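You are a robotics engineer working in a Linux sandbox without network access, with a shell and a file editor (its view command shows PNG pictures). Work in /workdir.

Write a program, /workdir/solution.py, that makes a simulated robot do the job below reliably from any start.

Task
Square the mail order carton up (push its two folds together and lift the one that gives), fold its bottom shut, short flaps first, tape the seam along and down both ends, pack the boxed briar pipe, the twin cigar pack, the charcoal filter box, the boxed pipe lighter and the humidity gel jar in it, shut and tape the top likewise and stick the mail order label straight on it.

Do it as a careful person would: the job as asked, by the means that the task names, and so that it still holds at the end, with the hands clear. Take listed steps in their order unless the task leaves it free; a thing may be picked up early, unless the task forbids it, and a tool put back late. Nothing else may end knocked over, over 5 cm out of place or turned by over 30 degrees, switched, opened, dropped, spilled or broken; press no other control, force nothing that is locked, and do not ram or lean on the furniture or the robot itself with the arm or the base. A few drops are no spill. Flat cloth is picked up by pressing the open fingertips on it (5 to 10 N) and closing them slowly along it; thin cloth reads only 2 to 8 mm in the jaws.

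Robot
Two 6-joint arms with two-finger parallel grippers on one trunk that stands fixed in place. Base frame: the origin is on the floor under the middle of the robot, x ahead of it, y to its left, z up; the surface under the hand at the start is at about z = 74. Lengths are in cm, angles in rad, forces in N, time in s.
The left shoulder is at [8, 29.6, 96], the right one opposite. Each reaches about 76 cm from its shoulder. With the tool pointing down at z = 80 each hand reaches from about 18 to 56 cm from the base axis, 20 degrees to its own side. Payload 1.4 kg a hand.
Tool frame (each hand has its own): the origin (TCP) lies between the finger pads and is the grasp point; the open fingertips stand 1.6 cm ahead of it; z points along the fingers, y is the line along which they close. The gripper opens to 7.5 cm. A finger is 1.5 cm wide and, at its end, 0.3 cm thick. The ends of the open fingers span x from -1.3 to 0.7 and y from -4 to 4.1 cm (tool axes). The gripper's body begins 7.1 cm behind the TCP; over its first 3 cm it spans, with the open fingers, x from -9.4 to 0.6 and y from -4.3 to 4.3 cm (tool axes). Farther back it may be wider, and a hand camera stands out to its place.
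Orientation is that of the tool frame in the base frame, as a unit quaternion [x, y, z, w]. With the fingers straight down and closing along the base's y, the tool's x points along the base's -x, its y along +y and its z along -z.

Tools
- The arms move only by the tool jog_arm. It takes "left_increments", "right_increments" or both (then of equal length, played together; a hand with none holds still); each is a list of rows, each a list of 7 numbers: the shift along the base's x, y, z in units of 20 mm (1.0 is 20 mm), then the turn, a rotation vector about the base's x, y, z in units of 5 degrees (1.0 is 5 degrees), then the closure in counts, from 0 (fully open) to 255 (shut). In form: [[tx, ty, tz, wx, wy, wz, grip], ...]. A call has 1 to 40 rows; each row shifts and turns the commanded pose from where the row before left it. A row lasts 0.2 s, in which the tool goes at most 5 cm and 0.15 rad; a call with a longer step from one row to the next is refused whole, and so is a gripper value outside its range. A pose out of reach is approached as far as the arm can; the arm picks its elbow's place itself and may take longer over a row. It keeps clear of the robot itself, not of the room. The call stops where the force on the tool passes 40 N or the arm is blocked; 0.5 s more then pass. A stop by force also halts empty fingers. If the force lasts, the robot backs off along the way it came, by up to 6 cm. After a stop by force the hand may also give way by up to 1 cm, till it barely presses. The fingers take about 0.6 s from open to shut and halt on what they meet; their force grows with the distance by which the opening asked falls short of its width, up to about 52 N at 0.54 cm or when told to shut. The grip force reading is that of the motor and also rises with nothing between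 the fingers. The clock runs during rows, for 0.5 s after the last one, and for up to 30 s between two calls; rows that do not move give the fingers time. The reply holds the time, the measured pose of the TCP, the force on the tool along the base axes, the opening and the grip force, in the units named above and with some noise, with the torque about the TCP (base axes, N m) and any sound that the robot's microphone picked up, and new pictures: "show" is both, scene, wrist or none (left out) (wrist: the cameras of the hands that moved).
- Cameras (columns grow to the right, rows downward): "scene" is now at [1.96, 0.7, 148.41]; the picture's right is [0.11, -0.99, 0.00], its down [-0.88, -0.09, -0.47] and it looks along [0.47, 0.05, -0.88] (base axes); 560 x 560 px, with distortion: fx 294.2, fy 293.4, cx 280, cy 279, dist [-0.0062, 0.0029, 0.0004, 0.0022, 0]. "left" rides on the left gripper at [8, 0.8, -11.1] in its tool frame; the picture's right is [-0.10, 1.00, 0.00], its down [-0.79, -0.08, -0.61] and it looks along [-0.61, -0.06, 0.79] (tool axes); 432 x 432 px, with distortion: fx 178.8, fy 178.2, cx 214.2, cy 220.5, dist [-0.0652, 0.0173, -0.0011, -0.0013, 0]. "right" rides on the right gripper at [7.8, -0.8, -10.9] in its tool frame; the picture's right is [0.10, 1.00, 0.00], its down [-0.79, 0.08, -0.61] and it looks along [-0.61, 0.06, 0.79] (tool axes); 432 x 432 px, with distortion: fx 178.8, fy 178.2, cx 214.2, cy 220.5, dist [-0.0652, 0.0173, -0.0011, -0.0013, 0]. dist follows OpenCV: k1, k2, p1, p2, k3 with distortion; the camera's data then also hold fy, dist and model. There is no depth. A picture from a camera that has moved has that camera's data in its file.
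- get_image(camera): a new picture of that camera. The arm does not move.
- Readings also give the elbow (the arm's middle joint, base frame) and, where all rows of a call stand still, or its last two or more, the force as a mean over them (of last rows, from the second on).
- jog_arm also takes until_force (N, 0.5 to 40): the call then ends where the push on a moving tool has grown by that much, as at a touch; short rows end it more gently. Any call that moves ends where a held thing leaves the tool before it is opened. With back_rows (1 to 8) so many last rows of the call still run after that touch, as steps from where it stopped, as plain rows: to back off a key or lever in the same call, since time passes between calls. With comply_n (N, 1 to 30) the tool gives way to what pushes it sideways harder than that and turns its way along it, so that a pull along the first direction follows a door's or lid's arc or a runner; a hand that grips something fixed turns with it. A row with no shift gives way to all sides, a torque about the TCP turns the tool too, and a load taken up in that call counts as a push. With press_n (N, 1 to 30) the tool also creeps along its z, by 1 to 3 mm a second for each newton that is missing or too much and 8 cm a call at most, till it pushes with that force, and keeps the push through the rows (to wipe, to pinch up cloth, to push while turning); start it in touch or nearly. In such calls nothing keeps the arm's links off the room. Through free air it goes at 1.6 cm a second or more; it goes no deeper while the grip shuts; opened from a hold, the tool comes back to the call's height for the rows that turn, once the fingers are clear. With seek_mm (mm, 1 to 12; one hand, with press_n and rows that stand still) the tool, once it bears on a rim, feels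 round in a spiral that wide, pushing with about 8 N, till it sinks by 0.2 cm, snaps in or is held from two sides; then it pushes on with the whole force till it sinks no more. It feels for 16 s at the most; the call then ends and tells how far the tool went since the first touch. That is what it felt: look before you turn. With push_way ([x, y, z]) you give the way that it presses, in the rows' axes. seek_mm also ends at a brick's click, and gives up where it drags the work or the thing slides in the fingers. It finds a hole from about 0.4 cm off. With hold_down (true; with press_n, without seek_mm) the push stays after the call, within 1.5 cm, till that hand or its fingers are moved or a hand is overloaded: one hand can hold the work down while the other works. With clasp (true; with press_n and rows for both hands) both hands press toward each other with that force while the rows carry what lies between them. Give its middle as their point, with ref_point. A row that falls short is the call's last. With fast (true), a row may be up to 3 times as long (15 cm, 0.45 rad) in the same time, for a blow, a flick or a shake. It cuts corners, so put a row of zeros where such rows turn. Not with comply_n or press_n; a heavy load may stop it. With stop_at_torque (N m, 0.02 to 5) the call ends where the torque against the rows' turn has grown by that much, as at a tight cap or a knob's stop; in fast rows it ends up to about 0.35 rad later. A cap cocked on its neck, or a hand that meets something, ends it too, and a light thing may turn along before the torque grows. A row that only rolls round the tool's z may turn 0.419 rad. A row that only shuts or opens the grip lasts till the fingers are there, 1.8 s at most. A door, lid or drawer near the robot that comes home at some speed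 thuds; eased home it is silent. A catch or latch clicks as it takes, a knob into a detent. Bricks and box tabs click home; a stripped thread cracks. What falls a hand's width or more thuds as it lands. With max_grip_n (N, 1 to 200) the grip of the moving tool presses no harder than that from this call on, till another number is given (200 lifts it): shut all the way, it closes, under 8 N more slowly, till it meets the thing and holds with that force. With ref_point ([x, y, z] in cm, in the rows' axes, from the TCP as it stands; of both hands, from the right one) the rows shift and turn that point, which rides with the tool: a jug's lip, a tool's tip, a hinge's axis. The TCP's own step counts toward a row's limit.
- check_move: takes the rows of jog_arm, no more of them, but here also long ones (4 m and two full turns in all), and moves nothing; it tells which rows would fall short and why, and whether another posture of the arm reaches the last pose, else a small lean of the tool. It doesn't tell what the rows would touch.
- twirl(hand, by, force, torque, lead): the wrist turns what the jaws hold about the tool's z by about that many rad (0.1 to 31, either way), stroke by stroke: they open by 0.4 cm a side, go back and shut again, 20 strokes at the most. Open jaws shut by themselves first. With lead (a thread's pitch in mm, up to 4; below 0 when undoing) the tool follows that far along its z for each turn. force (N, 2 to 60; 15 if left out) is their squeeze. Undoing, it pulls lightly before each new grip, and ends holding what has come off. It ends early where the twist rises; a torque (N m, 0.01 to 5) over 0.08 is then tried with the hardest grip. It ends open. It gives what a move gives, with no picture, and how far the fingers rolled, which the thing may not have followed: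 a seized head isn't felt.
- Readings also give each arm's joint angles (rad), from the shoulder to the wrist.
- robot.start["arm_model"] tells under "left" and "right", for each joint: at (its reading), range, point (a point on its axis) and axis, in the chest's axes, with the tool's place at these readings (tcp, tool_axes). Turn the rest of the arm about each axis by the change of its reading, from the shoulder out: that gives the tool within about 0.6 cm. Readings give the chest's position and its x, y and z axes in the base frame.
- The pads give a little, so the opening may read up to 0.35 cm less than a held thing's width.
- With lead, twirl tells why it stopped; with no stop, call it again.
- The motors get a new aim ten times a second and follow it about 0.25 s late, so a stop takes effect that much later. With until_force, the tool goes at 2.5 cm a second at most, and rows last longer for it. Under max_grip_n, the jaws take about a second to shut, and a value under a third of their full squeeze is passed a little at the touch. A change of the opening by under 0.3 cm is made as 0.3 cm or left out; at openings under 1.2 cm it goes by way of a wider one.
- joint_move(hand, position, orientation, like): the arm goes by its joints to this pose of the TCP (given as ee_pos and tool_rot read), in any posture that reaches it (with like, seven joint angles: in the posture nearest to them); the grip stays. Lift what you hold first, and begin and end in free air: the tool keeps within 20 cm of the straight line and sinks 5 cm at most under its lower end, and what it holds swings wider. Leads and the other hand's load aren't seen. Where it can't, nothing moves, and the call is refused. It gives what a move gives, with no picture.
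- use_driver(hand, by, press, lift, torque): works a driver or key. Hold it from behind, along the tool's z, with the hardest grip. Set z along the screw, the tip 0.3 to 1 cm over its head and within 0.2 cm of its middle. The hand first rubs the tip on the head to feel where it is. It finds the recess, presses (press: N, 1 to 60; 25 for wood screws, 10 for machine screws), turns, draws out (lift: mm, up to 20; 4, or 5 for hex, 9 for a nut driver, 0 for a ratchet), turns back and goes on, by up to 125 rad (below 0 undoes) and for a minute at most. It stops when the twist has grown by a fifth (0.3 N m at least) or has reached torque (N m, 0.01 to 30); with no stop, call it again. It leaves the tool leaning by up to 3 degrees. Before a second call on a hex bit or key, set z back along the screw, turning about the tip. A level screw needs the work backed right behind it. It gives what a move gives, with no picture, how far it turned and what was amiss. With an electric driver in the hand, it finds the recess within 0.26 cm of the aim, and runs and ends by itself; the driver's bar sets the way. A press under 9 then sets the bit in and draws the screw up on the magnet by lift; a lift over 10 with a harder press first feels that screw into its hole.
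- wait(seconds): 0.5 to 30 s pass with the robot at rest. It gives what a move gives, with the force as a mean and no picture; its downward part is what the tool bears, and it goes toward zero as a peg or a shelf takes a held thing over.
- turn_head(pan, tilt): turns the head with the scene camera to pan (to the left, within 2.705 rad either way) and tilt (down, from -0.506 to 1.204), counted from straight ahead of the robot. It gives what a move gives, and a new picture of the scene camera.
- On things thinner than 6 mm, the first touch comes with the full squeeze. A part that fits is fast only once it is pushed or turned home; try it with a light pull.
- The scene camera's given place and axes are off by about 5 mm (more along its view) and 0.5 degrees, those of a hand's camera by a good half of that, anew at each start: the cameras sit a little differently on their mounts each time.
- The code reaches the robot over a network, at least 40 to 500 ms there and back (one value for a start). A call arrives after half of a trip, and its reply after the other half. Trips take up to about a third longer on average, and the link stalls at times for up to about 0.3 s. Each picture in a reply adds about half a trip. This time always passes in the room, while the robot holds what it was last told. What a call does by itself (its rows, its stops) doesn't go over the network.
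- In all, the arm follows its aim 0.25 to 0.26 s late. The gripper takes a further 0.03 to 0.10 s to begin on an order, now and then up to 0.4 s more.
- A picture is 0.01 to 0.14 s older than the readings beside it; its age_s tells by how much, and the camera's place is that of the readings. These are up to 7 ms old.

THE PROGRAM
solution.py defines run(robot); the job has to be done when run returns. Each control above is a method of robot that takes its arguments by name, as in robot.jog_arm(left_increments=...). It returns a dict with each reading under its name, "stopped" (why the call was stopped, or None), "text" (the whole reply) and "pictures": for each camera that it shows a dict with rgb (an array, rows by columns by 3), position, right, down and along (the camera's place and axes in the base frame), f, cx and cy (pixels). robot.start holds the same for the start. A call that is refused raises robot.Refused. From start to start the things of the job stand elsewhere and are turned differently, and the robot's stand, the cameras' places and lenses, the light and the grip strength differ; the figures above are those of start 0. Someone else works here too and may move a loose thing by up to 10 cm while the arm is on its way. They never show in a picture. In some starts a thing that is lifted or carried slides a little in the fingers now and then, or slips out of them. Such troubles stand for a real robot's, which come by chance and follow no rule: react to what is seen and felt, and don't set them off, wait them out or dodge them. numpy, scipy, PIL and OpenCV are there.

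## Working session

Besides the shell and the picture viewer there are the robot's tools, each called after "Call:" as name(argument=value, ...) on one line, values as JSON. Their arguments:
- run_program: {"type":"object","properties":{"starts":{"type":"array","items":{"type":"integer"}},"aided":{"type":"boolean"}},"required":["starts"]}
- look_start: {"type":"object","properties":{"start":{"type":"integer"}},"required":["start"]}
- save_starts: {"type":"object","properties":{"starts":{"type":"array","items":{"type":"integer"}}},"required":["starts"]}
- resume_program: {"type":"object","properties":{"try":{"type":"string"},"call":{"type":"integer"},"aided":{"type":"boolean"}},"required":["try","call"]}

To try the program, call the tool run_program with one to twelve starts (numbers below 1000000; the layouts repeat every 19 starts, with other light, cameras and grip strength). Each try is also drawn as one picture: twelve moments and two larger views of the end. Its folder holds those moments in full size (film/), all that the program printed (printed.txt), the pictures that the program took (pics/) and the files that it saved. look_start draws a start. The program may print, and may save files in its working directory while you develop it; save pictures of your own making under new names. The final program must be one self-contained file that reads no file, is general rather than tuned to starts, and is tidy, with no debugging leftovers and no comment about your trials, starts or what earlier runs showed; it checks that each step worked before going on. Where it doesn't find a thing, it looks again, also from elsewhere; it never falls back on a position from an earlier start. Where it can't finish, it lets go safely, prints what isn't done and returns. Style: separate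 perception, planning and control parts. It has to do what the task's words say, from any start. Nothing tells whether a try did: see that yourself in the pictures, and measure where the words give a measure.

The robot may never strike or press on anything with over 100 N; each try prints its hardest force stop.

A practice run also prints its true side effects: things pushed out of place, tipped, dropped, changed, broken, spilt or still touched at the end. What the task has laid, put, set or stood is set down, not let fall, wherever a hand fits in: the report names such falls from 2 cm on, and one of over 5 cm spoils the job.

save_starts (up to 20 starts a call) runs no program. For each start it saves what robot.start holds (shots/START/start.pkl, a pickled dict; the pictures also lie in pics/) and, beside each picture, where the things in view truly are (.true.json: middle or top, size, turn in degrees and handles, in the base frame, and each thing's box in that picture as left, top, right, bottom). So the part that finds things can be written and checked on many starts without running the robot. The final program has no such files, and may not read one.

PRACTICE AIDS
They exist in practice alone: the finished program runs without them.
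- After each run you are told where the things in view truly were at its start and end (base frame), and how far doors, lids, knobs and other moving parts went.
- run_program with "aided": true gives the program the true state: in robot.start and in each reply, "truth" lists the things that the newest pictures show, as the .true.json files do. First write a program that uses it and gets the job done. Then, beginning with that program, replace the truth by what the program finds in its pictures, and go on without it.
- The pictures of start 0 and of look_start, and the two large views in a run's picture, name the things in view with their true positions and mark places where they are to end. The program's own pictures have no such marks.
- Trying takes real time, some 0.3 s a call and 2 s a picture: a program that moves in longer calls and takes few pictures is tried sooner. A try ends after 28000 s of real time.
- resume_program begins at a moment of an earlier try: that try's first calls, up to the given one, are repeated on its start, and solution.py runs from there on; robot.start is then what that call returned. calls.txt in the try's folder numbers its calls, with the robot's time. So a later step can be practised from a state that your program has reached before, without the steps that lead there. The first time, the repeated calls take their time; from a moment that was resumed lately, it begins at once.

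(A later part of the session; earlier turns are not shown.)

```bash
cd /workdir; cat src/40_planning.py src/45_gestures.py
```

```text
# ======================================================================================
# Planning: routes, styles and places
# ======================================================================================

DOABLE, HOPELESS = 2.0, 12.0


def shortfall(value, wanted):
    """0 where there is as much as wanted, 1 where there is none, and growing fast below that."""
    return np.maximum(1 - value / wanted, 0) ** 2


def ball_gaps(centres, other):
    return (cdist(centres.reshape(-1, 3), other[0]) - other[1]).min(-1).reshape(centres.shape[:-1])


def plan_route(arm, start, goal, opening, cargo, obstacles, other):
    """Postures that lead from start to goal clear of everything, or None."""
    def room(joints):
        centres, radii = arm.balls(joints, opening, cargo)
        return (np.min([gaps(centres, obstacles), centres[..., 2] - TABLE_Z, ball_gaps(centres, other) - 1], 0) - radii).min(-1)

    ends = np.array([start, goal])
    end_room = room(ends)

    def free(joints):
        away = np.abs(joints[:, None] - ends).max(-1)
        return room(joints) > np.minimum((end_room + 3 * away).min(-1) - 0.4, 1.8)

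    def passable(first, second):
        return free(np.linspace(first, second, int(np.abs(second - first).max() / 0.04) + 2)).all()

    if passable(start, goal):
        return [goal]
    chance = np.random.default_rng(0)
    seeds = start + np.clip(chance.uniform(-0.4, 1.4, (260, 1)), 0, 1) * (goal - start)
    seeds += chance.normal(0, (0.3, 0.3, 0.3, 0.5, 0.4, 0.5), (260, 6)) * chance.uniform(0.1, 1.3, (260, 1))
    seeds[:, 1] -= chance.uniform(0, 0.4, 260)
    tcps, axes, _, _ = arm.chain(ends)
    escapes = [arm.reach(Aim(tcp + up * Z - back * tool[:, 2], tool, ref=ZERO))
               for tcp, tool in zip(tcps, axes) for up, back in ((4, 0), (9, 0), (0, 5), (6, 6), (14, 4))]
    nodes = np.clip(np.vstack([escapes, seeds]), arm.low + 0.03, arm.high - 0.03)
    nodes = np.vstack([ends, nodes[free(nodes)][:90]])
    lengths = cdist(nodes, nodes, "minkowski", p=2, w=(6, 6, 4, 1, 1, 0.7)) ** 1.15
    for _ in range(300):
        distances, before = dijkstra(lengths, indices=1, return_predecessors=True)
        if np.isinf(distances[0]):
            break
        path = [0]
        while path[-1] != 1:
            path.append(before[path[-1]])
        blocked = [(i, j) for i, j in zip(path, path[1:]) if not passable(nodes[i], nodes[j])]
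        if not blocked:
            return list(nodes[path[1:]])
        for i, j in blocked:
            lengths[i, j] = lengths[j, i] = 0
    return None


class Way(dict):
    """A gesture's aims by part, in one style and at one place."""

    def __init__(self, parts, style, place):
        super().__init__({part: [aim.put(place) for aim in aims] for part, aims in parts.items()})
        self.parts, self.style, self.place = parts, style, place

    def at(self, place):
        return Way(self.parts, self.style, place)

    def gliding(self, part, place):
        """The last aim of a part, as it rides with the thing to another place."""
        return [self.parts[part][-1].put(self.place.toward(place, share)) for share in np.linspace(0, 1, 5)]


class Gesture:
    """What one hand does to a thing, told in the thing's frame, in each of several styles.

    build(**style) gives the gesture's parts as {name: [aims]}. Of the values that a
    choice may take, the earlier ones are preferred.
    """

    def __init__(self, hand, build, cargo=(), **choices):
        self.hand, self.cargo = hand, cargo
        self.styles = [dict(zip(choices, values)) for values in itertools.product(*choices.values())]
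        self.costs = np.array([0.03 * sum(ranks) for ranks in itertools.product(*(range(len(c)) for c in choices.values()))])
        self.ways = [build(**style) for style in self.styles]
        self.rated = list(self.ways[0])

    def only(self, *parts, costs=None):
        """The gesture as rated by some of its parts, or with other costs for its styles."""
        other = copy.copy(self)
        other.rated, other.costs = parts or self.rated, self.costs if costs is None else costs
        return other

    def in_style(self, style):
        return self.only(costs=np.where(np.arange(len(self.ways)) == style, 0, np.inf))

    def table(self, name, styles):
        return np.array([[getattr(aim, name) for part in self.rated for aim in self.ways[k][part]] for k in styles])

    def postures(self, arm, places, styles):
        """Joint angles and the cost of reaching them, by place and style."""
        turns = rot_z(np.array([place.yaw for place in places]))[:, None, None]
        origins = np.array([(place.x, place.y, place.z) for place in places])[:, None, None]
        tcps = (turns @ self.table("tcp", styles)[..., None])[..., 0] + origins
        joints, margins = arm.posture(tcps, turns @ self.table("axes", styles))
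        slack = 0.43 * (joints[..., 2] - 0.24) ** 2
        return joints, shortfall(np.minimum(margins, slack).min(-1) + 0.05, 0.22)

    def rate(self, arm, place, obstacles=(), handled=(), other=None):
        """The cost of each style. The fingers may touch the table and what is handled, which yields once pushed."""
        styles = np.flatnonzero(np.isfinite(self.costs))
        joints, reach = (values[0] for values in self.postures(arm, [place], styles))
        best = np.argsort(reach + self.costs[styles])[:120]
        styles, joints, costs = styles[best], joints[best], np.full(len(self.ways), np.inf)
        centres, radii = arm.balls(joints, self.table("opening", styles[:1]).max(), self.cargo)
        points, = place.put([self.table("point", styles)])
        near = np.minimum(gaps(centres, handled), centres[..., 2] - TABLE_Z) - radii
        near[norm(centres - points[:, :, None]) < 3.5 + self.table("opening", styles[:1]).max() / 4] = 9
        near[np.cumsum(norm(self.table("force", styles)), 1) > 0] = 9
        costs[styles] = (self.costs[styles] + reach[best] + shortfall(near.min((1, 2)) + 0.6, 1.6)
                         + shortfall((gaps(centres, obstacles) - radii).min((1, 2)), 2.0))
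        if other is not None:
            costs[styles] += shortfall((ball_gaps(centres, other) - radii).min((1, 2)) + 0.5, 3.0)
        return costs

    def swept(self, arm, place, style):
        """Centres and radii of the balls of all rated postures."""
        centres, radii = arm.balls(self.postures(arm, [place], [style])[0][0, 0], SHUT, self.cargo)
        return centres.reshape(-1, 3), np.tile(radii, len(centres))

    def way(self, style, place):
        return Way(self.ways[style], style, place)


def spots_around(xs, ys, yaws):
    return [Place(*spot) for spot in itertools.product(xs, ys, yaws)]


def choose_place(spots, costs, demands, arms, obstacles, extra=None):
    """The spot, and its cost, at which the demanded gestures are done best.

    Each demand is a gesture and the offset of its frame from the spot; extra(spot) is a further cost.
    """
    likely = np.flatnonzero(costs < costs.min() + 3)
    rough = costs[likely]
    for gesture, offset in demands:
        styles = np.argsort(gesture.costs)[:24]
        reach = gesture.postures(arms[gesture.hand], [spots[k].sub(*offset) for k in likely], styles)[1]
        rough = rough + (reach + gesture.costs[styles]).min(1)
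    best = np.inf, likely[0]
    for rank in np.argsort(rough)[:160]:
        k = likely[rank]
        if rough[rank] < best[0] - 0.03:
            rates = [gesture.rate(arms[gesture.hand], spots[k].sub(*offset), obstacles).min() for gesture, offset in demands]
            best = min(best, (costs[k] + sum(rates) + (extra(spots[k]) if extra else 0), k))
    return spots[best[1]], best[0]


def footing(world, spots, boxes, obstacles, room=2.5, support=None):
    """The cost of standing something on each spot: it needs the table under it and room round it."""
    def everywhere(points):
        return points @ rot_z(np.array([spot.yaw for spot in spots])).swapaxes(1, 2) + [[(s.x, s.y, s.z)] for s in spots]

    points = filled(boxes, 4.0)
    feet = np.vstack(boxes) if support is None else support
    return (3 * shortfall(world.room_on_table(everywhere(feet)).min(1) + 1, 3.0)
            + 3 * shortfall(gaps(everywhere(points), obstacles).min(1), room))


# ======================================================================================
# Planning: gestures
# ======================================================================================

PINCH_DEPTH, PINCH_ASIDE, PINCH_UPRIGHT = 1.3, -3.0, 92
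PINCH_STYLES = {"dip": (20, 28, 35, 40), "skew": (-35, -45, -25, -55, -63)}
ROLLER = np.array([14.15, -5.1, 2.9])
GUN_CENTRE, GUN_WEIGHT = np.array([2.7, 0.2, 2.9]), 4.0
SLOTS = {CIGARS: (3.0, -4.0, 90, 0.7), PIPE: (-2.8, -4.0, 90, 0.7), JAR: (3.0, -8.2, 90, 3.3),
         FILTERS: (3.0, -1.4, 90, 3.3), LIGHTER: (-2.8, -2.0, 90, 4.5)}
LABEL_SPOT = (4.25, 0.0, -90, 0.3)


def on_flap(inward, half, bend, radius):
    """A point on a flap whose hinge lies `half` from the rim's middle, and the way to push it."""
    return (radius * (sind(bend) * inward + cosd(bend) * Z) - half * inward), cosd(bend) * inward - sind(bend) * Z


@functools.lru_cache(maxsize=None)
def push_fold(hand, first=0):
    """Shut fingertips on the creases of the lying carton's folds. The right fold is the one that gives and rises.

    `first` is the angle that the walls have to begin with.
    """
    side = SIDE[hand]

    def build(lean, flip, tilt):
        stop = np.array([0, LENGTH / 2 + 0.2, 0.25 + 0.6 * abs(sind(lean))])
        upright = rot_y(-lean) @ DOWN @ rot_z(flip)

        def aim(angle, push=0.0):
            fold = rot_x(-angle) @ (0, -WIDTH - 0.25, -0.3) + (0, -LENGTH / 2, np.interp(angle, (12, 30), (1.05, -0.7)))
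            if hand == LEFT:
                return Aim(stop, rot_x(-tilt) @ upright, force=push * unit(fold - stop) * Y - (3 + push / 8) * Z)
            axes = rot_x(np.interp(angle, (15, 40, 85, 120), (tilt, 12, 12, 32))) @ upright
            return Aim(fold, axes, force=np.interp(angle, (0, 8, 30, 50), (-1, 1, 1, 0)) * Z - push * unit(fold - stop))

        start, end = aim(first).relaxed(), aim(66).relaxed()
        return {"enter": [start.moved(side * 1.5 * Y + 5 * Z), start.moved(side * 0.8 * Y + Z)],
                "land": [aim(first).moved(side * 0.6 * Y), aim(first, 4), aim(first, 11)],
                "carry": [aim(8, 11).but(force=aim(8, 11).force * (1, 1, hand == RIGHT))],
                "push": [aim(10, push) for push in (19, 25, 31)],
                "crack": [aim(15, 14), aim(22, 11), aim(30, 8), aim(40, 6)],
                "open": [aim(60, 5), aim(80, 4.5), aim(95, 4), aim(108, 3.5)],
                "leave": [aim(90, 1), aim(78).relaxed(), end, end.moved(side * 2 * Y + 0.7 * Z),
                          end.moved((0, 4, 4) if hand == LEFT else (0, -8, 0.7))]}

    gesture = Gesture(hand, build, lean=(0, 15, -15, 30, -30, 42), flip=(0, 180), tilt=(45, 38) if hand == LEFT else (35, 25, 45))
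    return gesture.only(costs=gesture.costs + [abs(style["lean"]) / 100 for style in gesture.styles])


def pinch_axes(dip, skew):
    return rot_y(dip) @ frame(X, -Y) @ rot_y(skew)


def lift_flap(back, height):
    """Pinches the upper flap of the lying carton and swings it up about the edge that lies `back` from the middle."""
    def build(dip, skew):
        def aim(angle, opening=SHUT, lift=0.0):
            point = rot_y(angle) @ (PINCH_DEPTH + 0.8 * (angle <= dip) - FLAP - WALL / 2 - back, PINCH_ASIDE, height) + (back, 0, lift)
            return Aim(point, pinch_axes(np.interp(angle, (dip, 90), (dip, PINCH_UPRIGHT)), skew), opening, ref=ZERO)

        mouth = aim(0, WIDE, 0.02 * dip)
        loose = max(1.3, 0.3 + 2.6 * np.tan(np.radians(dip - 6)))
        return {"enter": [mouth.moved(rot_y(dip) @ (-6, 0, 0)), mouth], "hook": [aim(4, loose)],
                "raise": [aim(dip - 14, loose), aim(dip - 8), aim(dip)],
                "swing": [aim(angle, lift=4.5) for angle in np.linspace(dip, 90, 7)], "set": [aim(90, lift=2).moved(-X), aim(90)]}

    return Gesture(RIGHT, build, **PINCH_STYLES).only("enter", "raise")


@functools.lru_cache(maxsize=None)
def hold_far_flap():
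    """Where lift_flap ends, in the frame of the standing carton's rim."""
    def build(dip, skew):
        hold = Aim(np.array([WIDTH / 2 + 0.2, PINCH_ASIDE, FLAP - PINCH_DEPTH]), pinch_axes(PINCH_UPRIGHT, skew), ref=ZERO)
        rest = hold.but(axes=pinch_axes(83, skew)).moved(-0.8 * X)
        above = rest.but(opening=4.0).moved((0, -2, 5))
        return {"enter": [above, hold.but(opening=4.0)], "hold": [hold], "rest": [rest], "leave": [above]}

    return Gesture(RIGHT, build, **PINCH_STYLES).only("hold")


def fold_short_flap(hand, deepest, shear=90):
    """Folds a short flap far in, as it springs half of the way back.

    Open fingers square the walls until the flap is between them; near the held wall they shear them least.
    """
    inward, squaring = -SIDE[hand] * Y, hand == LEFT
    aside = WIDTH * np.array([(1 - sind(shear)) / 4, 0.5 * cosd(shear), 0])

    def build(lean, twist):
        def aim(bend, push=0.0, radius=7.1, opening=SHUT):
            tilt, early = np.interp(bend, (80, 135), (40, 18)), squaring * np.interp(bend, (50, 100), (1, 0))
            point, way = on_flap(inward, LENGTH / 2 + 0.2, bend, radius)
            axes = rot_z(twist - 3 * early) @ rot_y(lean * (early - 1)) @ frame(sind(tilt) * inward - cosd(tilt) * Z, -inward)
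            return Aim(point + 3.5 * early * X - 0.4 * Z - 0.5 * way, axes, opening * squaring, push * way, TIP - 0.5 * X)

        return {"enter": [aim(-20, 0, radius, WIDE).moved(aside) for radius in (12, 7.2)],
                "fold": [aim(bend, 4.0 if bend else 3.0, opening=WIDE * (bend < 45))
                         for bend in (0, 20, 38, 58, 80, (80 + deepest) / 2, deepest)],
                "leave": [aim(deepest - 25, 1), aim(70), aim(30, 0, 11)]}

    return Gesture(hand, build, lean=(8, 16, 24), twist=(0,) if squaring else (0, -15, -30, 15))


@functools.lru_cache(maxsize=None)
def pinch_near_flap(first=0):
    """Holds the near long flap by its left end; the fold's moment comes with a push that keeps the carton down."""
    def build(skew):
        def aim(bend, opening=SHUT, out=0.0, down=0.0):
            point = on_flap(X, WIDTH / 2 + 0.15, bend, 6.3)[0] + (LENGTH / 2 - 1.3 + out) * Y
            axes = rot_y(bend) @ frame(-Z, Y) @ rot_y(skew)
            return Aim(point, axes, opening, -down * Z, ZERO, -down * point[0] / 100 * Y)

        return {"enter": [aim(first, 5.7, 6), aim(first, 5.7)], "half": [aim(max(first, bend), down=5) for bend in (20, 40, 55)],
                "fold": [aim(72, down=5), aim(55, down=3)], "rest": [aim(41)], "leave": [aim(41, 3.1, 6)]}

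    return Gesture(LEFT, build, skew=(-70, -76, -62))


@functools.lru_cache(maxsize=None)
def bridge_short_flaps():
    """The fingertips hold the left short flap down and the hand's camera the right one."""
    def build(slew):
        def aim(height, push=0.0):
            axes = rot_z(slew) @ frame(sind(56) * Y - cosd(56) * Z, -Z)
            tip = Aim(np.array([5.3 + 0.09 * slew, 7.4, height]), axes, ref=TIP + 0.6 * X)
            return tip.about(np.array([5.2, 0, -4.5])).but(force=-push * Z)

        return {"enter": [aim(12), aim(6)], "press": [aim(2, 6), aim(0, 9)], "leave": [aim(4), aim(12)]}

    return Gesture(RIGHT, build, slew=(-10, -4))


@functools.lru_cache(maxsize=None)
def draw_far_flap():
    """The outer face of the shut fingers draws the far long flap toward the robot."""
    def build(skew, along):
        def aim(bend, push, tilt, depth, gap=0.0):
            way = rot_y(-max(tilt + 10, bend - 12)) @ -X
            point = on_flap(-X, WIDTH / 2 + 0.15, bend, FLAP)[0] + along * Y - gap * way
            return Aim(point, pinch_axes(90 - tilt, skew), SHUT, push * way, TIP + (-0.3, 0.3 + 0.27 * depth, -depth))

        start = aim(-5, 0, 35, 3, gap=2)
        return {"enter": [start.moved(4 * Z), start],
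                "fold": [aim(10, 7, 35, 2.6), aim(28, 9, 35, 2), *(aim(bend, 9, 30, 1.4) for bend in (45, 60, 73, 86))],
                "leave": [aim(60, 2, 30, 1.4), aim(40, 0, 30, 1.5, gap=2.5)]}

    return Gesture(RIGHT, build, skew=(0, -15, -30), along=(-5, -7.5))


@functools.lru_cache(maxsize=None)
def press_long_flaps():
    """The fingers' slanted backs hold both long flaps shut, and later the carton against the tape gun.

    They slide along the seam as they sink, so that the flaps' edges do not catch on them.
    """
    def build(lean, slew):
        def axes(tilt):
            return rot_z(slew) @ rot_x(-lean) @ frame(-sind(tilt) * X - cosd(tilt) * Z, Z)

        def across(ahead, left, height, push=0.0):
            tilt = np.interp(height, (2, 5), (31, 40))
            return Aim(np.array([ahead, left, height]), axes(tilt), SHUT, -push * Z, np.array([-1.9, 0, 0.5]))

        def behind(left, height, push=0.0):
            return Aim(np.array([6.3, left, height]), axes(34), SHUT, -push * Z)

        return {"enter": [across(-3.6, 2, 11.5), across(-3.6, 2, 8)],
                "press": [across(-3.8, 4, 5.3, 6), across(-4, 5.7, 3.2, 13), across(-3.3, 6.5, 1, 18), across(-2.6, 6.5, 0.5, 20)],
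                "back": [across(-2.6, 6.5, 0.7), across(-2, 6.5, 3.5), behind(3, 3.5), behind(2, 0.7), behind(2, 0.6, 20)],
                "leave": [behind(2, 0.8), behind(5, 6)]}

    return Gesture(LEFT, build, lean=(20, 12, 28), slew=(0, -10, 10))


def gun_grip(dip=10, flip=180):
    """The fingers round the handle of the gun that lies on its side, in the gun's frame."""
    return Aim(np.array([-6.0, -1.65, 2.3]), rot_y(-dip) @ DOWN @ rot_z(flip), ref=ZERO)


@functools.lru_cache(maxsize=None)
def take_gun(for_taping):
    def build(dip):
        grip = gun_grip(dip, 180 * for_taping).but(opening=6.5)
        return {"enter": [grip.moved(7 * Z), grip]}

    return Gesture(RIGHT, build, dip=(10,) if for_taping else (30, 20, 40, 8, -8))


def run_tape(grip):
    """The gun's roller goes up the right wall, along the seam and down the left wall, where a tilt cuts."""
    def aim(left, height, pitch, inward=0.0, down=0.0):
        gun = rot_x(pitch) @ np.c_[-Y, Z, -X]
        return Aim(np.array([0, left, height]), gun @ grip.axes, SHUT, inward * Y - down * Z, (ROLLER - grip.tcp) @ grip.axes)

    def build():
        wall, top, low = LENGTH / 2 + BOARD + 1.15, 1.4, -6.3
        return {"enter": [aim(-wall - 3.5, -1, 90), aim(-wall - 2.5, low, 90)],
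                "first wall": [aim(-wall, low, 90), aim(-wall, low, 90, 7), aim(-wall, -3, 90, 7, -1), aim(-wall, -1, 90, 6, -1)],
                "first edge": [aim(-wall, -0.6, 90, 1, -1), aim(-wall - 0.2, top + 1.2, 90), aim(-11.7, top + 1.2, 90)],
                "first half": [aim(-11.5, top, 90, 0, 8), aim(-3, top, 80, 1, 9)],
                "second half": [aim(2, top, 70, 1, 9), aim(8, top, 50, 1, 9), aim(11.7, top, 40, 0.7, 9)],
                "second edge": [aim(11.9, top, 38, 0, 1), aim(wall + 0.8, top, 38), aim(wall + 0.8, -2.2, 38)],
                "second wall": [aim(wall, -2.6, 38, -6, 1), aim(wall, low, 38, -7, 1)],
                "cut": [aim(wall, low, 50, -6), aim(wall, low, 62, -5)],
                "leave": [aim(wall, low, 52), aim(wall + 3, low + 1.5, 48), aim(wall + 3, 3, 48)]}

    points = (filled(SHAPES[GUN].bounds, 6.0) - grip.tcp) @ grip.axes
    return Gesture(RIGHT, build, np.c_[points, np.zeros(len(points))])


@functools.lru_cache(maxsize=None)
def tongs(hand):
    """A fingertip on each end wall lifts the carton off its middle, so that it swings onto its side."""
    side = SIDE[hand]

    def build(lean, flip, twist):
        def aim(ahead, height, push=0.0, gap=0.0):
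            point = np.array([ahead, side * (LENGTH / 2 + BOARD + 0.25 + gap), height])
            axes = rot_x(-side * 27) @ rot_y(-lean) @ DOWN @ rot_z(flip + twist)
            return Aim(point, axes, SHUT, push * (0.06 * Z - side * Y))

        return {"enter": [aim(-5.5, 21, gap=3), aim(-5.5, 14, gap=2)],
                "lift": [aim(-5.5, 14), aim(-5.5, 14, 10), aim(-5.5, 21.5, 10)],
                "lower": [aim(-6.5, 21.5, 10), aim(-6.5, 18, 10), aim(-3, 17, 10), aim(0.4, 14.6, 10)],
                "leave": [aim(0.4, 14.4), aim(0.4, 14.6, gap=2), aim(0.4, 20, gap=4)]}

    return Gesture(hand, build, lean=(0, 15, -15, 30, 42), flip=(0, 180), twist=(0, 18, -18))


@functools.lru_cache(maxsize=None)
def grasp(hand, name, level=True):
    """Takes a good across its width. Unless `level`, the jaws may lean, which reaches farther."""
    length, width, height = SHAPES[name].size

    def build(tilt, shift, roll, yaw):
        low = max(0.5 + 0.9 * abs(sind(tilt)) + 3.5 * abs(sind(roll)), height - 2.8)
        aim = Aim(np.array([0, 0, low]), rot_z(yaw) @ rot_x(roll) @ rot_y(tilt) @ DOWN, width + 2.0).about(0.6 * Z)
        aim = aim.but(point=np.array([shift, 0, aim.point[2]]))
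        depth = WALL + FLAP + 2 - SLOTS[name][3]
        return {"enter": [aim.moved(5.5 * Z), aim], "carry": [aim.but(opening=SHUT).moved(depth * Z)],
                "set": [aim.but(opening=width + 0.9).moved(up * Z) for up in np.linspace(depth, 0, 5)]}

    gesture = Gesture(hand, build, tilt=(0, 10, -10, 20, -20, 30, -30, 42, -42),
                      shift=(0, 2, -2, 4, -4) if length > 10 else (0,),
                      roll=(0,) if level or name == JAR else (0, 10, -10, 18, -18),
                      yaw=range(0, 360, 30 if name == JAR else 180))
    return gesture.only(costs=np.array([abs(s["tilt"]) / 200 + abs(s["shift"]) / 25 + abs(s["roll"]) / 40 for s in gesture.styles]))


def rake(hand, depth, height):
    """Shut fingers reach over a good that lies too far off, and draw it nearer."""
    def build(tilt, flip):
        axes = rot_y(-tilt) @ DOWN @ rot_z(flip)
        start = Aim(np.array([depth + 1.2 + 1.3 * np.tan(np.radians(tilt + 15)), 0, height - 1.1]), axes)
        return {"enter": [start.moved(4 * Z - 3 * X), start.moved(2 * Z), start], "draw": [start.moved(-8 * X)],
                "leave": [start.moved(5 * Z - 7 * X)]}

    return Gesture(hand, build, tilt=(25, 35, 45, 52), flip=(90, -90))


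def label_axes(dip, skew):
    return rot_y(dip) @ rot_z(skew) @ frame(X, -Y)


@functools.lru_cache(maxsize=None)
def carry_label():
    """Peels the label off by its free end and lays it down; told in the frame of the label's middle.

    Its glue holds on to the lower finger, so the upper finger pins it down while the jaws open.
    """
    def build(skew):
        def aim(ahead, height, dip, opening=SHUT):
            return Aim(np.array([ahead - 3.6, 0, height]), label_axes(dip, skew), opening)

        def pin(ahead, opening, push=8.0, height=0.3):
            return aim(ahead, height, 93, opening).but(ref=TIP - opening / 2 * Y, force=-push * Z)

        return {"enter": [aim(-4, 2.5, 30, 3.7), aim(0, 0.2, 30, 3.7)],
                "peel": [aim(ahead, height, 35) for ahead, height in ((0.7, 2.3), (1.8, 4.3), (3, 6.3), (4, 8.3), (5, 11.3))],
                "lay": [aim(0, 8, 25), aim(0.4, 4, 33), aim(0, 1.6, 33)],
                "pin": [aim(0.3, 1.2, 65), pin(0.6, SHUT, 0, 1.0), pin(1.8, 1.4, 0, 1.0), pin(1.8, 1.4), pin(3, 4), pin(4, WIDE)],
                "rub": [pin(8.8, WIDE), pin(-1.8, WIDE), pin(-1.8, WIDE, 0)], "leave": [pin(-1.8, WIDE, 0, 4)]}

    return Gesture(RIGHT, build, skew=(25, 12, 0, 38, -15))
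```

```bash
cd /workdir; cat src/50_layout.py src/35_world.py; cat devrun.py
```

```text
# ======================================================================================
# Planning: the layout of the work
# ======================================================================================

BOTTOM, TOP = "bottom", "top"
CLOSED, AJAR = (90, 90, 90, 90), (40, 86, 44, 86)
OPENED_SHEAR = 48
DEEPEST_FOLD, SPRING_BACK = {BOTTOM: 140, TOP: 110}, 0.53
ORIGIN = Place(0, 0, 0, 0)
BLOCK = corners((-WIDTH / 2, WIDTH / 2), (-LENGTH / 2, LENGTH / 2), (0, WALL + FLAP))
LYING_BLOCK = corners((-WALL / 2 - FLAP, WALL / 2), (-LENGTH / 2, LENGTH / 2), (0, WIDTH))


def standing(place, end):
    """The square carton that stands with the given end up and open."""
    return Carton(place, lower=CLOSED if end == TOP else (0, 0, 0, 0))


@functools.lru_cache(maxsize=None)
def slot_grasp(name):
    """The left hand's grasps, each at the cost of fitting the hand into the carton at the good's slot."""
    gesture, carton = grasp(LEFT, name), standing(ORIGIN, TOP)
    balls, rooms = hand_balls(SIDE[LEFT], SHAPES[name].size[1] + 1), []
    for style in range(len(gesture.ways)):
        aims = gesture.way(style, ORIGIN.sub(*SLOTS[name]))["set"]
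        rooms.append((gaps(np.array([aim.tcp + balls[:, :3] @ aim.axes.T for aim in aims]), carton.solids) - balls[:, 3]).min())
    return gesture.only(costs=gesture.costs + shortfall(np.array(rooms) + 0.3, 1.0))


def packing_grasp(name, arm, carton):
    """The grasps with which a good can be set into its slot, and for each how the good is turned there."""
    gesture, slot = grasp(LEFT, name), carton.place.sub(*SLOTS[name])
    turns = np.unique([style["yaw"] for style in gesture.styles])
    costs = np.array([gesture.only("set").rate(arm, slot.sub(yaw=yaw), TRUNK, carton.solids) for yaw in turns])
    return gesture.only("enter", costs=costs.min(0)), turns[costs.argmin(0)]


def flap_lift(carton):
    """The gesture that stands the lying carton up, its frame, and that frame's offset from the new place."""
    back, height = carton.height - WALL / 2, WIDTH * sind(carton.shear) + 1.5 * BOARD
    return lift_flap(back, height), carton.place.sub(left=-WIDTH * cosd(carton.shear)), WIDTH / 2 + 0.2 - back - height


def press_for_taping(arms, rim):
    """The left hand's hold on the long flaps, at the cost of staying clear of the tape gun's run."""
    press, run = press_long_flaps(), run_tape(gun_grip())
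    for part, margin, meanwhile in (("press", 0, ("enter", "first wall", "first half")),
                                    ("back", 1.5, ("second half", "second edge", "second wall", "cut", "leave"))):
        centres, radii = run.only(*meanwhile).swept(arms[RIGHT], rim, 0)
        press = press.only("enter", costs=press.only(part).rate(arms[LEFT], rim, other=(centres, radii + margin * (radii > 0))))
    return press


class Layout:
    """Where the carton is opened, set up, folded, taped and laid down, and the room that this takes."""

    def __init__(self, world, arms):
        self.world, self.arms = world, arms
        self.setting, self.folding, self.taping, self.busy = {}, {}, {}, []
        for end in (BOTTOM, TOP):
            rim = (0, 0, 0, standing(ORIGIN, end).height)
            gestures = [hold_far_flap().only("rest"), pinch_near_flap(), fold_short_flap(RIGHT, DEEPEST_FOLD[end]),
                        bridge_short_flaps(), draw_far_flap()]
            self.folding[end] = self.reserve(BLOCK, range(0, 31, 5), [(gesture, rim) for gesture in gestures])
            demands = [(hold_far_flap(), rim), (fold_short_flap(LEFT, DEEPEST_FOLD[end]), rim)]
            demands += [(slot_grasp(name).only("set"), slot) for name, slot in SLOTS.items() if end == TOP]
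            self.setting[end] = self.reserve(BLOCK, range(-30, 31, 5), demands, near=self.folding[end])
            demands = [(gesture, rim) for gesture in (pinch_near_flap().only("rest", "leave"), press_long_flaps(), run_tape(gun_grip()))]
            demands += {BOTTOM: [(tongs(hand).only("enter"), ()) for hand in SIDE],
                        TOP: [(carry_label().only("lay", "rub"), np.add(rim, LABEL_SPOT))]}[end]
            self.taping[end] = self.reserve(BLOCK, range(35, 66, 5), demands,
                                            lambda spot: press_for_taping(arms, spot.sub(*rim)).costs.min())
        lift = self.lift_to_setting(Carton(ORIGIN, lying=True, lower=CLOSED), TOP)
        demands = [(tongs(hand).only("lower", costs=tongs(hand).only("enter").rate(arms[hand], self.taping[BOTTOM])), ())
                   for hand in SIDE] + [(lift, ())]
        self.lying = self.reserve(LYING_BLOCK, range(-10, 41, 10), demands, near=self.taping[BOTTOM].toward(self.setting[TOP], 0.5))
        self.opening = self.reserve_for_opening(world.places[FLAT])

    def reserve(self, block, yaws, demands, extra=None, support=None, near=None):
        spots, obstacles = spots_around(np.arange(34, 52, 2), np.arange(-24, 13, 2), yaws), self.world.obstacles(but=(FLAT, *GOODS))
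        costs = footing(self.world, spots, [block], obstacles, support=support)
        for name in GOODS:
            costs += [0.15 * (gaps(self.world.places[name].at(), spot.put([block])) < 6) for spot in spots]
        if near:
            costs += [norm(spot.at() - near.at()) / 60 + abs(spot.yaw - near.yaw) / 200 for spot in spots]
        place, _ = choose_place(spots, costs, demands, self.arms, obstacles, extra)
        self.keep_clear(place.put([block]), [(gesture, place.sub(*offset)) for gesture, offset in demands])
        return place

    def lift_to_setting(self, carton, end):
        """The lift of the lying carton, at the cost of setting it down in its place."""
        rim, obstacles = standing(self.setting[end], end).rim, self.world.obstacles(but=(FLAT, *GOODS))
        return flap_lift(carton)[0].only(costs=hold_far_flap().only("rest").rate(self.arms[RIGHT], rim, obstacles))

    def reserve_for_opening(self, flat):
        lying = Carton(ORIGIN, lying=True, shear=OPENED_SHEAR)
        lift, (_, start, ahead) = self.lift_to_setting(lying, BOTTOM), flap_lift(lying)
        demands = [(push_fold(hand).only("carry", "crack", "open", "leave"), ()) for hand in SIDE] + [(lift, tuple(start))]
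        sheet, back = SHAPES[FLAT].bounds, lying.height - WALL / 2
        obstacles = self.world.obstacles(but=(FLAT, *GOODS))

        def on_the_way(spot):
            return max(push_fold(hand).only("carry").rate(self.arms[hand], flat.toward(spot, part), obstacles).min()
                       for hand in SIDE for part in (0.25, 0.5, 0.75))

        place = self.reserve(*sheet, range(-30, 21, 5), demands, on_the_way, corners((-6, back), (-12, 12), (0,)), near=flat)
        edge = corners((back - 6, back), (-LENGTH / 2, LENGTH), (3, 5))
        sweep = [place.sub(*start).toward(self.setting[BOTTOM].sub(ahead), part).put([edge])[0] for part in np.linspace(0.2, 1, 5)]
        self.keep_clear(sweep + flat.toward(place, 0.5).put(sheet) + self.setting[BOTTOM].sub(left=5).put([BLOCK]),
                        [(push_fold(hand).only("enter", "land"), flat.toward(place, part)) for hand in SIDE for part in (0, 0.5)])
        return place

    def keep_clear(self, boxes, gestures):
        points = filled(boxes, 2.5)
        self.busy.append(np.c_[points, np.full(len(points), 1.0)])
        for gesture, place in gestures:
            arm = self.arms[gesture.hand]
            style = gesture.rate(arm, place, self.world.obstacles(but=(FLAT, *GOODS))).argmin()
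            self.busy.append(np.c_[gesture.swept(arm, place, style)])

    def hindrance(self, name, spots):
        """How much a good is in the way of the work on each spot."""
        balls = np.vstack(self.busy)
        balls = balls[balls[:, 2] - balls[:, 3] < TABLE_Z + 7]
        return np.array([shortfall((gaps(balls[:, :3], spot.put(SHAPES[name].bounds)) - balls[:, 3]).min(), 3.0) for spot in spots])

    def grasp_for_packing(self, name):
        return packing_grasp(name, self.arms[LEFT], standing(self.setting[TOP], TOP))[0]

    def is_aside(self, name):
        return self.hindrance(name, [self.world.places[name]])[0] < 0.4

    def is_handy(self, name):
        """Whether a good can be packed from where it lies."""
        gesture, obstacles = self.grasp_for_packing(name), self.world.obstacles(but=(FLAT, name)) + self.setting[TOP].put([BLOCK])
        return gesture.rate(self.arms[LEFT], self.world.places[name], obstacles).min() < gesture.costs.min() + 0.7

    def plan_shift(self, name, gesture, spots, costs, next_gesture, slack=DOABLE):
        """A spot to which the gesture can carry a thing, and at which the next gesture is done well."""
        arm, obstacles = self.arms[gesture.hand], self.world.obstacles(but=(name,), carton=True)
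        taken = gesture.only(costs=gesture.rate(arm, self.world.places[name], obstacles))
        if taken.costs.min() > DOABLE:
            return None
        if spots[0].z > TABLE_Z:
            obstacles = self.world.obstacles(but=(name, FLAT))
        costs = costs + footing(self.world, spots, SHAPES[name].bounds, obstacles, room=3.2)
        spot, cost = choose_place(spots, costs, [(taken, ()), (next_gesture, ())], self.arms, obstacles)
        if cost > taken.costs.min() + next_gesture.costs.min() + slack:
            return None
        return gesture.only(costs=gesture.rate(arm, spot, obstacles)), spot

    def plan_staging(self, name):
        """Puts a good aside, if the carton is still flat, and best where it is handy for packing."""
        place, take, early = self.world.places[name], grasp(LEFT, name, level=False).only("enter"), FLAT in self.world.places
        spots = spots_around(np.arange(20, 64, 2.5), np.arange(9, 62, 2.5), (0,) if name == JAR else range(-90, 90, 30))
        spots = [spot for spot in spots if self.world.room_on_table(spot.at()) > 3]
        costs = 3 * early * self.hindrance(name, spots) + [norm(spot.at() - place.at()) / 300 for spot in spots]
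        plan = self.plan_shift(name, take, spots, costs, self.grasp_for_packing(name), slack=0.9)
        if plan or early and self.is_aside(name):
            return plan
        return self.plan_shift(name, take, spots, costs, take if early else self.grasp_for_packing(name))

    def plan_handover(self, name):
        """The right hand lays a good on the flat carton, within the left one's reach."""
        if FLAT not in self.world.places:
            return None
        spots = spots_around(range(-4, 9, 3), range(-10, 9, 3), (0,) if name == JAR else range(-90, 90, 30))
        spots = [self.world.places[FLAT].sub(*spot, up=0.9) for spot in spots]
        return self.plan_shift(name, grasp(RIGHT, name, level=False).only("enter"), spots, 0, grasp(LEFT, name).only("enter"))

    def is_in_reach(self, name):
        obstacles = self.world.obstacles(but=(name,), carton=True)
        return grasp(LEFT, name, level=False).only("enter").rate(self.arms[LEFT], self.world.places[name], obstacles).min() < DOABLE

    def plan_rake(self, name):
        """The gesture that draws a good nearer, and its frame."""
        place, plans = self.world.places[name], []
        for hand, turned in itertools.product(SIDE, range(-45, 46, 15)):
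            toward = replace(place, yaw=heading(place.at() - self.arms[hand].shoulder) + turned)
            length, width, height = SHAPES[name].size
            askew = 0 if name == JAR else toward.yaw - place.yaw
            gesture = rake(hand, 0.5 / max(abs(cosd(askew)) / length, abs(sind(askew)) / width), height)
            cost = gesture.rate(self.arms[hand], toward, self.world.obstacles(but=(name,), carton=True)).min()
            drawn = [Place(*(toward.at(-way)[:2]), place.yaw) for way in (2, 4)]
            cost += 0.1 * footing(self.world, drawn, SHAPES[name].bounds, self.world.obstacles(but=(name,)), room=1).sum()
            plans.append((cost + 0.5 * abs(cosd(askew)) + 0.3 * (hand == RIGHT), gesture, toward))
        return min(plans, key=lambda plan: plan[0])[1:]

    def plan_gun_turn(self):
        """Turns the gun so that the hand can take it as it has to for taping."""
        gun = self.world.places[GUN]
        spots = spots_around(gun.x + np.arange(-12, 7, 2), gun.y + np.arange(-10, 9, 2), gun.yaw + np.arange(0, 91, 6))
        away = np.array([norm(spot.at() - gun.at()) / 60 + (spot.yaw - gun.yaw) / 300 for spot in spots])
        return self.plan_shift(GUN, take_gun(False), spots, away + self.hindrance(GUN, spots), take_gun(True))


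# ======================================================================================
# Perception: keeping track of the carton and the other things
# ======================================================================================

@dataclass
class Carton:
    """The opened carton. It stands or lies; `upper` are the flaps that point up or to the robot."""
    place: Place
    lying: bool = False
    shear: float = 90.0
    upper: tuple = (0, 0, 0, 0)
    lower: tuple = (0, 0, 0, 0)

    @property
    def height(self):
        return WALL + (FLAP if self.lower[1] < 45 else BOARD / 2)

    @property
    def rim(self):
        """The frame at the height of the upper hinges, in the middle of the carton once it is square."""
        return self.place.sub(WIDTH / 2 * (sind(self.shear) - 1), -WIDTH / 2 * cosd(self.shear), up=self.height)

    @property
    def solids(self):
        if self.lying:
            return self.place.put(lying_solids(self.shear, self.upper, self.lower))
        return self.place.sub(up=self.height - WALL / 2).put(tube_solids(self.shear, self.upper, self.lower))

    def but(self, **changes):
        return replace(self, **changes)


def fit_carton(views, guess, loose):
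    """Fits place and bends to the outline; `loose` is how far (degrees) the shear may be off."""
    def carton(values):
        sway = values[8] * np.array([1, 0, -1, 0])
        return guess.but(place=Place(*values[:3]), shear=values[3], upper=tuple(values[4:8]),
                         lower=tuple(guess.lower + sway))

    bends = [0.5 if bend > 87 else 6 for bend in guess.upper]
    fit = fit_outlines(lambda values: [(view, carton(values).solids, "card") for view in views],
                       [*guess.place, guess.shear, *guess.upper, 0], [2, 2, 6, loose, *bends, 3], (14, 10, 7, 5, 3, 2, 2))
    return fit.support, carton(fit.values)


def overlay_carton(view, guess, loose, table):
    """Shifts, turns and shears the guess until its silhouette covers the most card."""
    room = view.silhouette(table.put([np.vstack([TABLE_TOP, TABLE_TOP + 25 * Z])]))
    evidence = cv2.pyrDown((2 * view.mask("card") * room - 1) * (1 - view.hidden))
    middle = guess.place.at(up=guess.height / 2)
    pixel = view.project(middle)
    reach = int(7 * view.focal[0] / norm(middle - view.position))
    trials = []
    for turned, shear in itertools.product(range(-30, 31, 6), np.arange(-(loose // 5), loose // 5 + 1) * 10):
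        trial = guess.but(place=guess.place.sub(yaw=turned), shear=max(guess.shear + shear, 3))
        scores = cv2.matchTemplate(np.pad(evidence, reach), cv2.pyrDown(view.silhouette(trial.solids)), cv2.TM_CCORR)
        _, score, _, spot = cv2.minMaxLoc(scores)
        x, y, _ = view.on_level(pixel + 2 * (np.array(spot) - reach), middle[2])[0]
        trials.append((score, trial.but(place=Place(x, y, trial.place.yaw))))
    return max(trials, key=lambda trial: trial[0])[1]


class World:
    """Where the table, the carton and the other things were last seen."""

    def __init__(self):
        self.errors = {"scene": np.zeros(6), LEFT: np.zeros(15), RIGHT: np.zeros(15)}
        self.table = None
        self.carton = None
        self.places = {}

    @property
    def boards(self):
        return self.carton.solids if self.carton else []

    def solids(self, but=None):
        solids = [solid for name, place in self.places.items() if name != but for solid in place.put(SHAPES[name].solids)]
        return solids + self.boards

    def bounds(self, but=()):
        return [box for name, place in self.places.items() if name not in but for box in place.put(SHAPES[name].bounds)]

    def obstacles(self, but=(), carton=False):
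        """The loose things, the robot's trunk and whatever may stand beyond the table's edges."""
        depth, width = TABLE_SIZE / 2 + 10
        walls = [corners((depth, depth + 30), (-width, width), (-74, 100))]
        walls += [corners((10 - depth, depth), (side * width, side * (width + 30)), (-74, 100)) for side in (1, -1)]
        return self.bounds(but) + self.table.put(walls) + TRUNK + self.boards * carton

    def room_on_table(self, points):
        return (TABLE_SIZE / 2 - np.abs(self.table.local(points)[..., :2])).min(-1)

    def survey(self, scene, names):
        """Looks for things in the scene camera's view and tells which were not found."""
        self.table = self.table or find_table(scene)
        if self.table is None:
            return list(names)
        missing = []
        for name in names:
            search = functools.partial(find_thing, scene, name, self.table, self.solids(but=name))
            place = (name in self.places and search(self.places[name])) or search()
            if place and name != LEAFLET:
                place = fit_thing([scene], name, place, self.bounds((name,)) + self.boards)
            if place:
                self.places[name] = place
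            else:
                missing.append(name)
        return missing

    def confirm(self, views, name):
        """Refines the place of a thing and tells whether it still lies there."""
        place = fit_thing(views, name, self.places[name], self.bounds((name,)) + self.boards)
        self.places[name] = place or self.places[name]
        return place is not None

    def follow_carton(self, views, loose=1.0, guesses=()):
        """Refines the carton's place and shape, also from other guesses, and tells whether it was found."""
        def unobstructed(view):
            clutter = view.silhouette(self.bounds(), 1) * (1 - view.silhouette(self.carton.solids, 2))
            other = copy.copy(view)
            other.hidden = np.maximum(view.hidden, clutter * cv2.dilate(view.mask("card"), np.ones((3, 3))))
            return other

        views, guesses = [unobstructed(view) for view in views], (self.carton, *guesses)
        fits = [fit_carton(views, guess, loose) for guess in guesses]
        if len(fits) > 1 or fits[0][0] < 0.75:
            fits += [fit_carton(views, overlay_carton(views[0], guess, loose, self.table), loose) for guess in guesses]
        support, carton = max(fits, key=lambda fit: fit[0])
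        if support > 0.45:
            self.carton = carton
        return support > 0.45


def share_of(colour, view, points):
    """The share of the points in sight that show a colour."""
    pixels = view.project(points)
    seen = 1 - view.sample(view.hidden, pixels, 1.0)
    return (view.sample(view.mask(colour), pixels) * seen).sum() / max(seen.sum(), 1)


def fit_label(view, guess):
    """The place of the label on the carton, or None."""
    fit = fit_outlines(lambda values: [(view, Place(*values, guess.z).put([LABEL]), "white")], [*guess], (2, 2, 15), (6, 4, 3, 2, 2))
    place = Place(*fit.values, guess.z)
    return place if share_of("white", view, filled(place.put([LABEL]), 1.0)) > 0.4 else None


"""dev wrapper: logs calls, checkpoints stages"""
import lib,traceback,time,os
from lib import *
SH={'left wall':'W','right wall':'W','left bottom flap':'lb','right bottom flap':'rb','front bottom flap':'nb','back bottom flap':'fb','left top flap':'lt','right top flap':'rt','back top flap':'nt','front top flap':'ft'}
TN={**NAMES,GUN:'red tape gun',FEEDER:'label'}
v=lambda a:'('+','.join('%.1f'%x for x in a)+')'
def where():
    S=traceback.extract_stack(); a=[f for f in S if '80_job' in f.filename and f.name!='push_against_hold'][-1:]+[f for f in S if '70_sk' in f.filename][-1:]
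    return '/'.join(f'{f.name[:10]}{f.lineno}' for f in a)
class Proxy:
    def __init__(s,robot,show): s.r=robot; s.start=robot.start; s.Refused=robot.Refused; s.n=0; s.out=open('out.txt','w',buffering=1); s.T=tru(robot.start); s.ang={}; s.show=show; s.log=[]; s.stage=0
    def say(s,*a): print(s.n,*a,file=s.out)
    def __getattr__(s,name):
        def call(**k):
            w=where()
            if name=='jog_arm' and s.stage in s.show and not any(x in w for x in('/go','get_r')): k['show']='scene'
            rep=getattr(s.r,name)(**k); s.n+=1; T=tru(rep); s.T=T; s.log.append((s.n,w,{**{a:b for a,b in rep.items() if a not in('pictures','text')},'cams':list(rep.get('pictures') or ())}))
            rep.pop('truth',0); return rep
        return call
    def angles(s):
        o=''
        for n,k in SH.items():
            if n in s.T and abs(s.T[n]['now']-s.ang.get(k,0))>2.5: s.ang[k]=s.T[n]['now']; o+=f' {k}{s.ang[k]:.0f}'
        return o
def carton_err(c,T):
    M=np.array([b.mean(0) for b in c.solids[::3]]); E=[M[norm(M-t['centre']).argmin()]-t['centre'] for n,t in T.items() if n.endswith('wall') or n=='carton']
    return v(np.mean(E,0))+'%.1f'%norm(np.array(E)).max() if E else '?'
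def make(last=99,show=(),resume=None,hook=None,once=()):
    def run(robot):
        P=Proxy(robot,show); states=[]; take=Body.take
        def take2(b,rep):
            was={h:(H.aim,H.wanted.copy(),H.readings,H.width) for h,H in b.hands.items()}
            try: return take(b,rep)
            finally:
                o=''
                for h,H in b.hands.items():
                    a,_,q,wd=was[h]
                    if np.abs(q-H.readings).max()>.01 or abs(wd-H.width)>.1: o+=f' {h[0].upper()}{v(H.pose().point-a.point)}'+(f'w{H.width:.2f}' if abs(wd-H.width)>.1 else '')
                w=where(); ang=P.angles(); hd=(rep.get('heard') or '').replace('rip, ','r')+''.join(re.findall(r'out of reach.*?\((.*?)\)',rep['text']))
                if '/go' not in w and 'get_r' not in w or ang or hd or rep['stopped']: P.say(w+o+ang,hd,rep['stopped'] or '')
        Body.take=take2
        def state(): return pickle.dumps({**{k:x for k,x in job.__dict__.items() if k not in('body','layout')},'hands':job.body.hands})
        fc=World.follow_carton
        def fc2(w,views,*a,**k):
            states.append((P.n,'carton',len(views),a,state())); e=carton_err(w.carton,P.T); r=fc(w,views,*a,**k); c=w.carton
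            P.say('  SEE',int(r),v(c.place),'s%.0f'%c.shear+'L'*c.lying,np.int32(c.upper),'err',e,'>',carton_err(c,P.T)); return r
        World.follow_carton=fc2
        def err(w,n):
            if TN.get(n) not in P.T or n not in w.places: return 0,''
            t=P.T[TN[n]]; p=w.places[n]; e=[p.x-t['centre'][0],p.y-t['centre'][1],0 if n==JAR else wrap(p.yaw-t['yaw'],90)]; return max(abs(e[0]),abs(e[1]),abs(e[2])/7),n[:3]+v(e)
        cf=World.confirm
        def cf2(w,views,n):
            states.append((P.n,'confirm',len(views),(n,),state())); r=cf(w,views,n); P.say('  CONFIRM',n,int(r),v(w.places[n]),err(w,n)[1]); return r
        World.confirm=cf2
        sv=World.survey
        def sv2(w,sc,names):
            states.append((P.n,'survey',1,(list(names),),state())); r=sv(w,sc,names); bad=[e for m,e in(err(w,n) for n in names) if m>.5]
            if r or bad and w.errors['scene'].any(): P.say('  SURVEY missing',r,*bad)
            return r
        World.survey=sv2
        ch=Worker.choose
        def ch2(j,g,p,*a):
            c=j.rate(g,p,*a); P.say('  plan',where().split('/')[0],g.hand[0],'%.1f'%c.min(),*g.styles[c.argmin()].values()); return ch(j,g,p,*a)
        Worker.choose=ch2
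        lib.print=lambda *a:P.say('PRINT',*a)
        first=0
        if resume:
            first=resume[1]; n,d,hands=pickle.load(open(glob.glob(f'/workdir/runs/{resume[0]}/ck{first}_*.pkl')[0],'rb')); P.n=n
            job=Job.__new__(Job); job.__dict__.update(d); b=job.body=Body.__new__(Body); b.robot,b.hands,b.left,b.right,b.heard=P,hands,hands[LEFT],hands[RIGHT],''
        else: job=Job(P)
        try:
            if hook: hook(job,P)
            for k,(name,step) in list(enumerate(job.steps().items()))[first:last+2]:
                pickle.dump((P.n,{a:b for a,b in job.__dict__.items() if a!='body'},job.body.hands),open(f'ck{k}_{P.n}.pkl','wb'))
                if k>last: break
                P.stage=k; P.say('=====',k,name); [job.attempt(f) if k not in once else f() for f in step]
                if k==1: L=job.layout; P.say('layout',*(v(p) for p in(L.opening,L.setting[BOTTOM],L.folding[BOTTOM],L.taping[BOTTOM],L.lying,L.setting[TOP],L.folding[TOP],L.taping[TOP])))
            P.say('END ok')
        except Trouble as e: P.say('END TROUBLE',e); P.get_image(camera='scene'); P.say(P.angles())
        except Exception: P.say('END ERROR',traceback.format_exc()[-900:])
        pickle.dump((P.log,states),open('log.pkl','wb'))
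    return run
```

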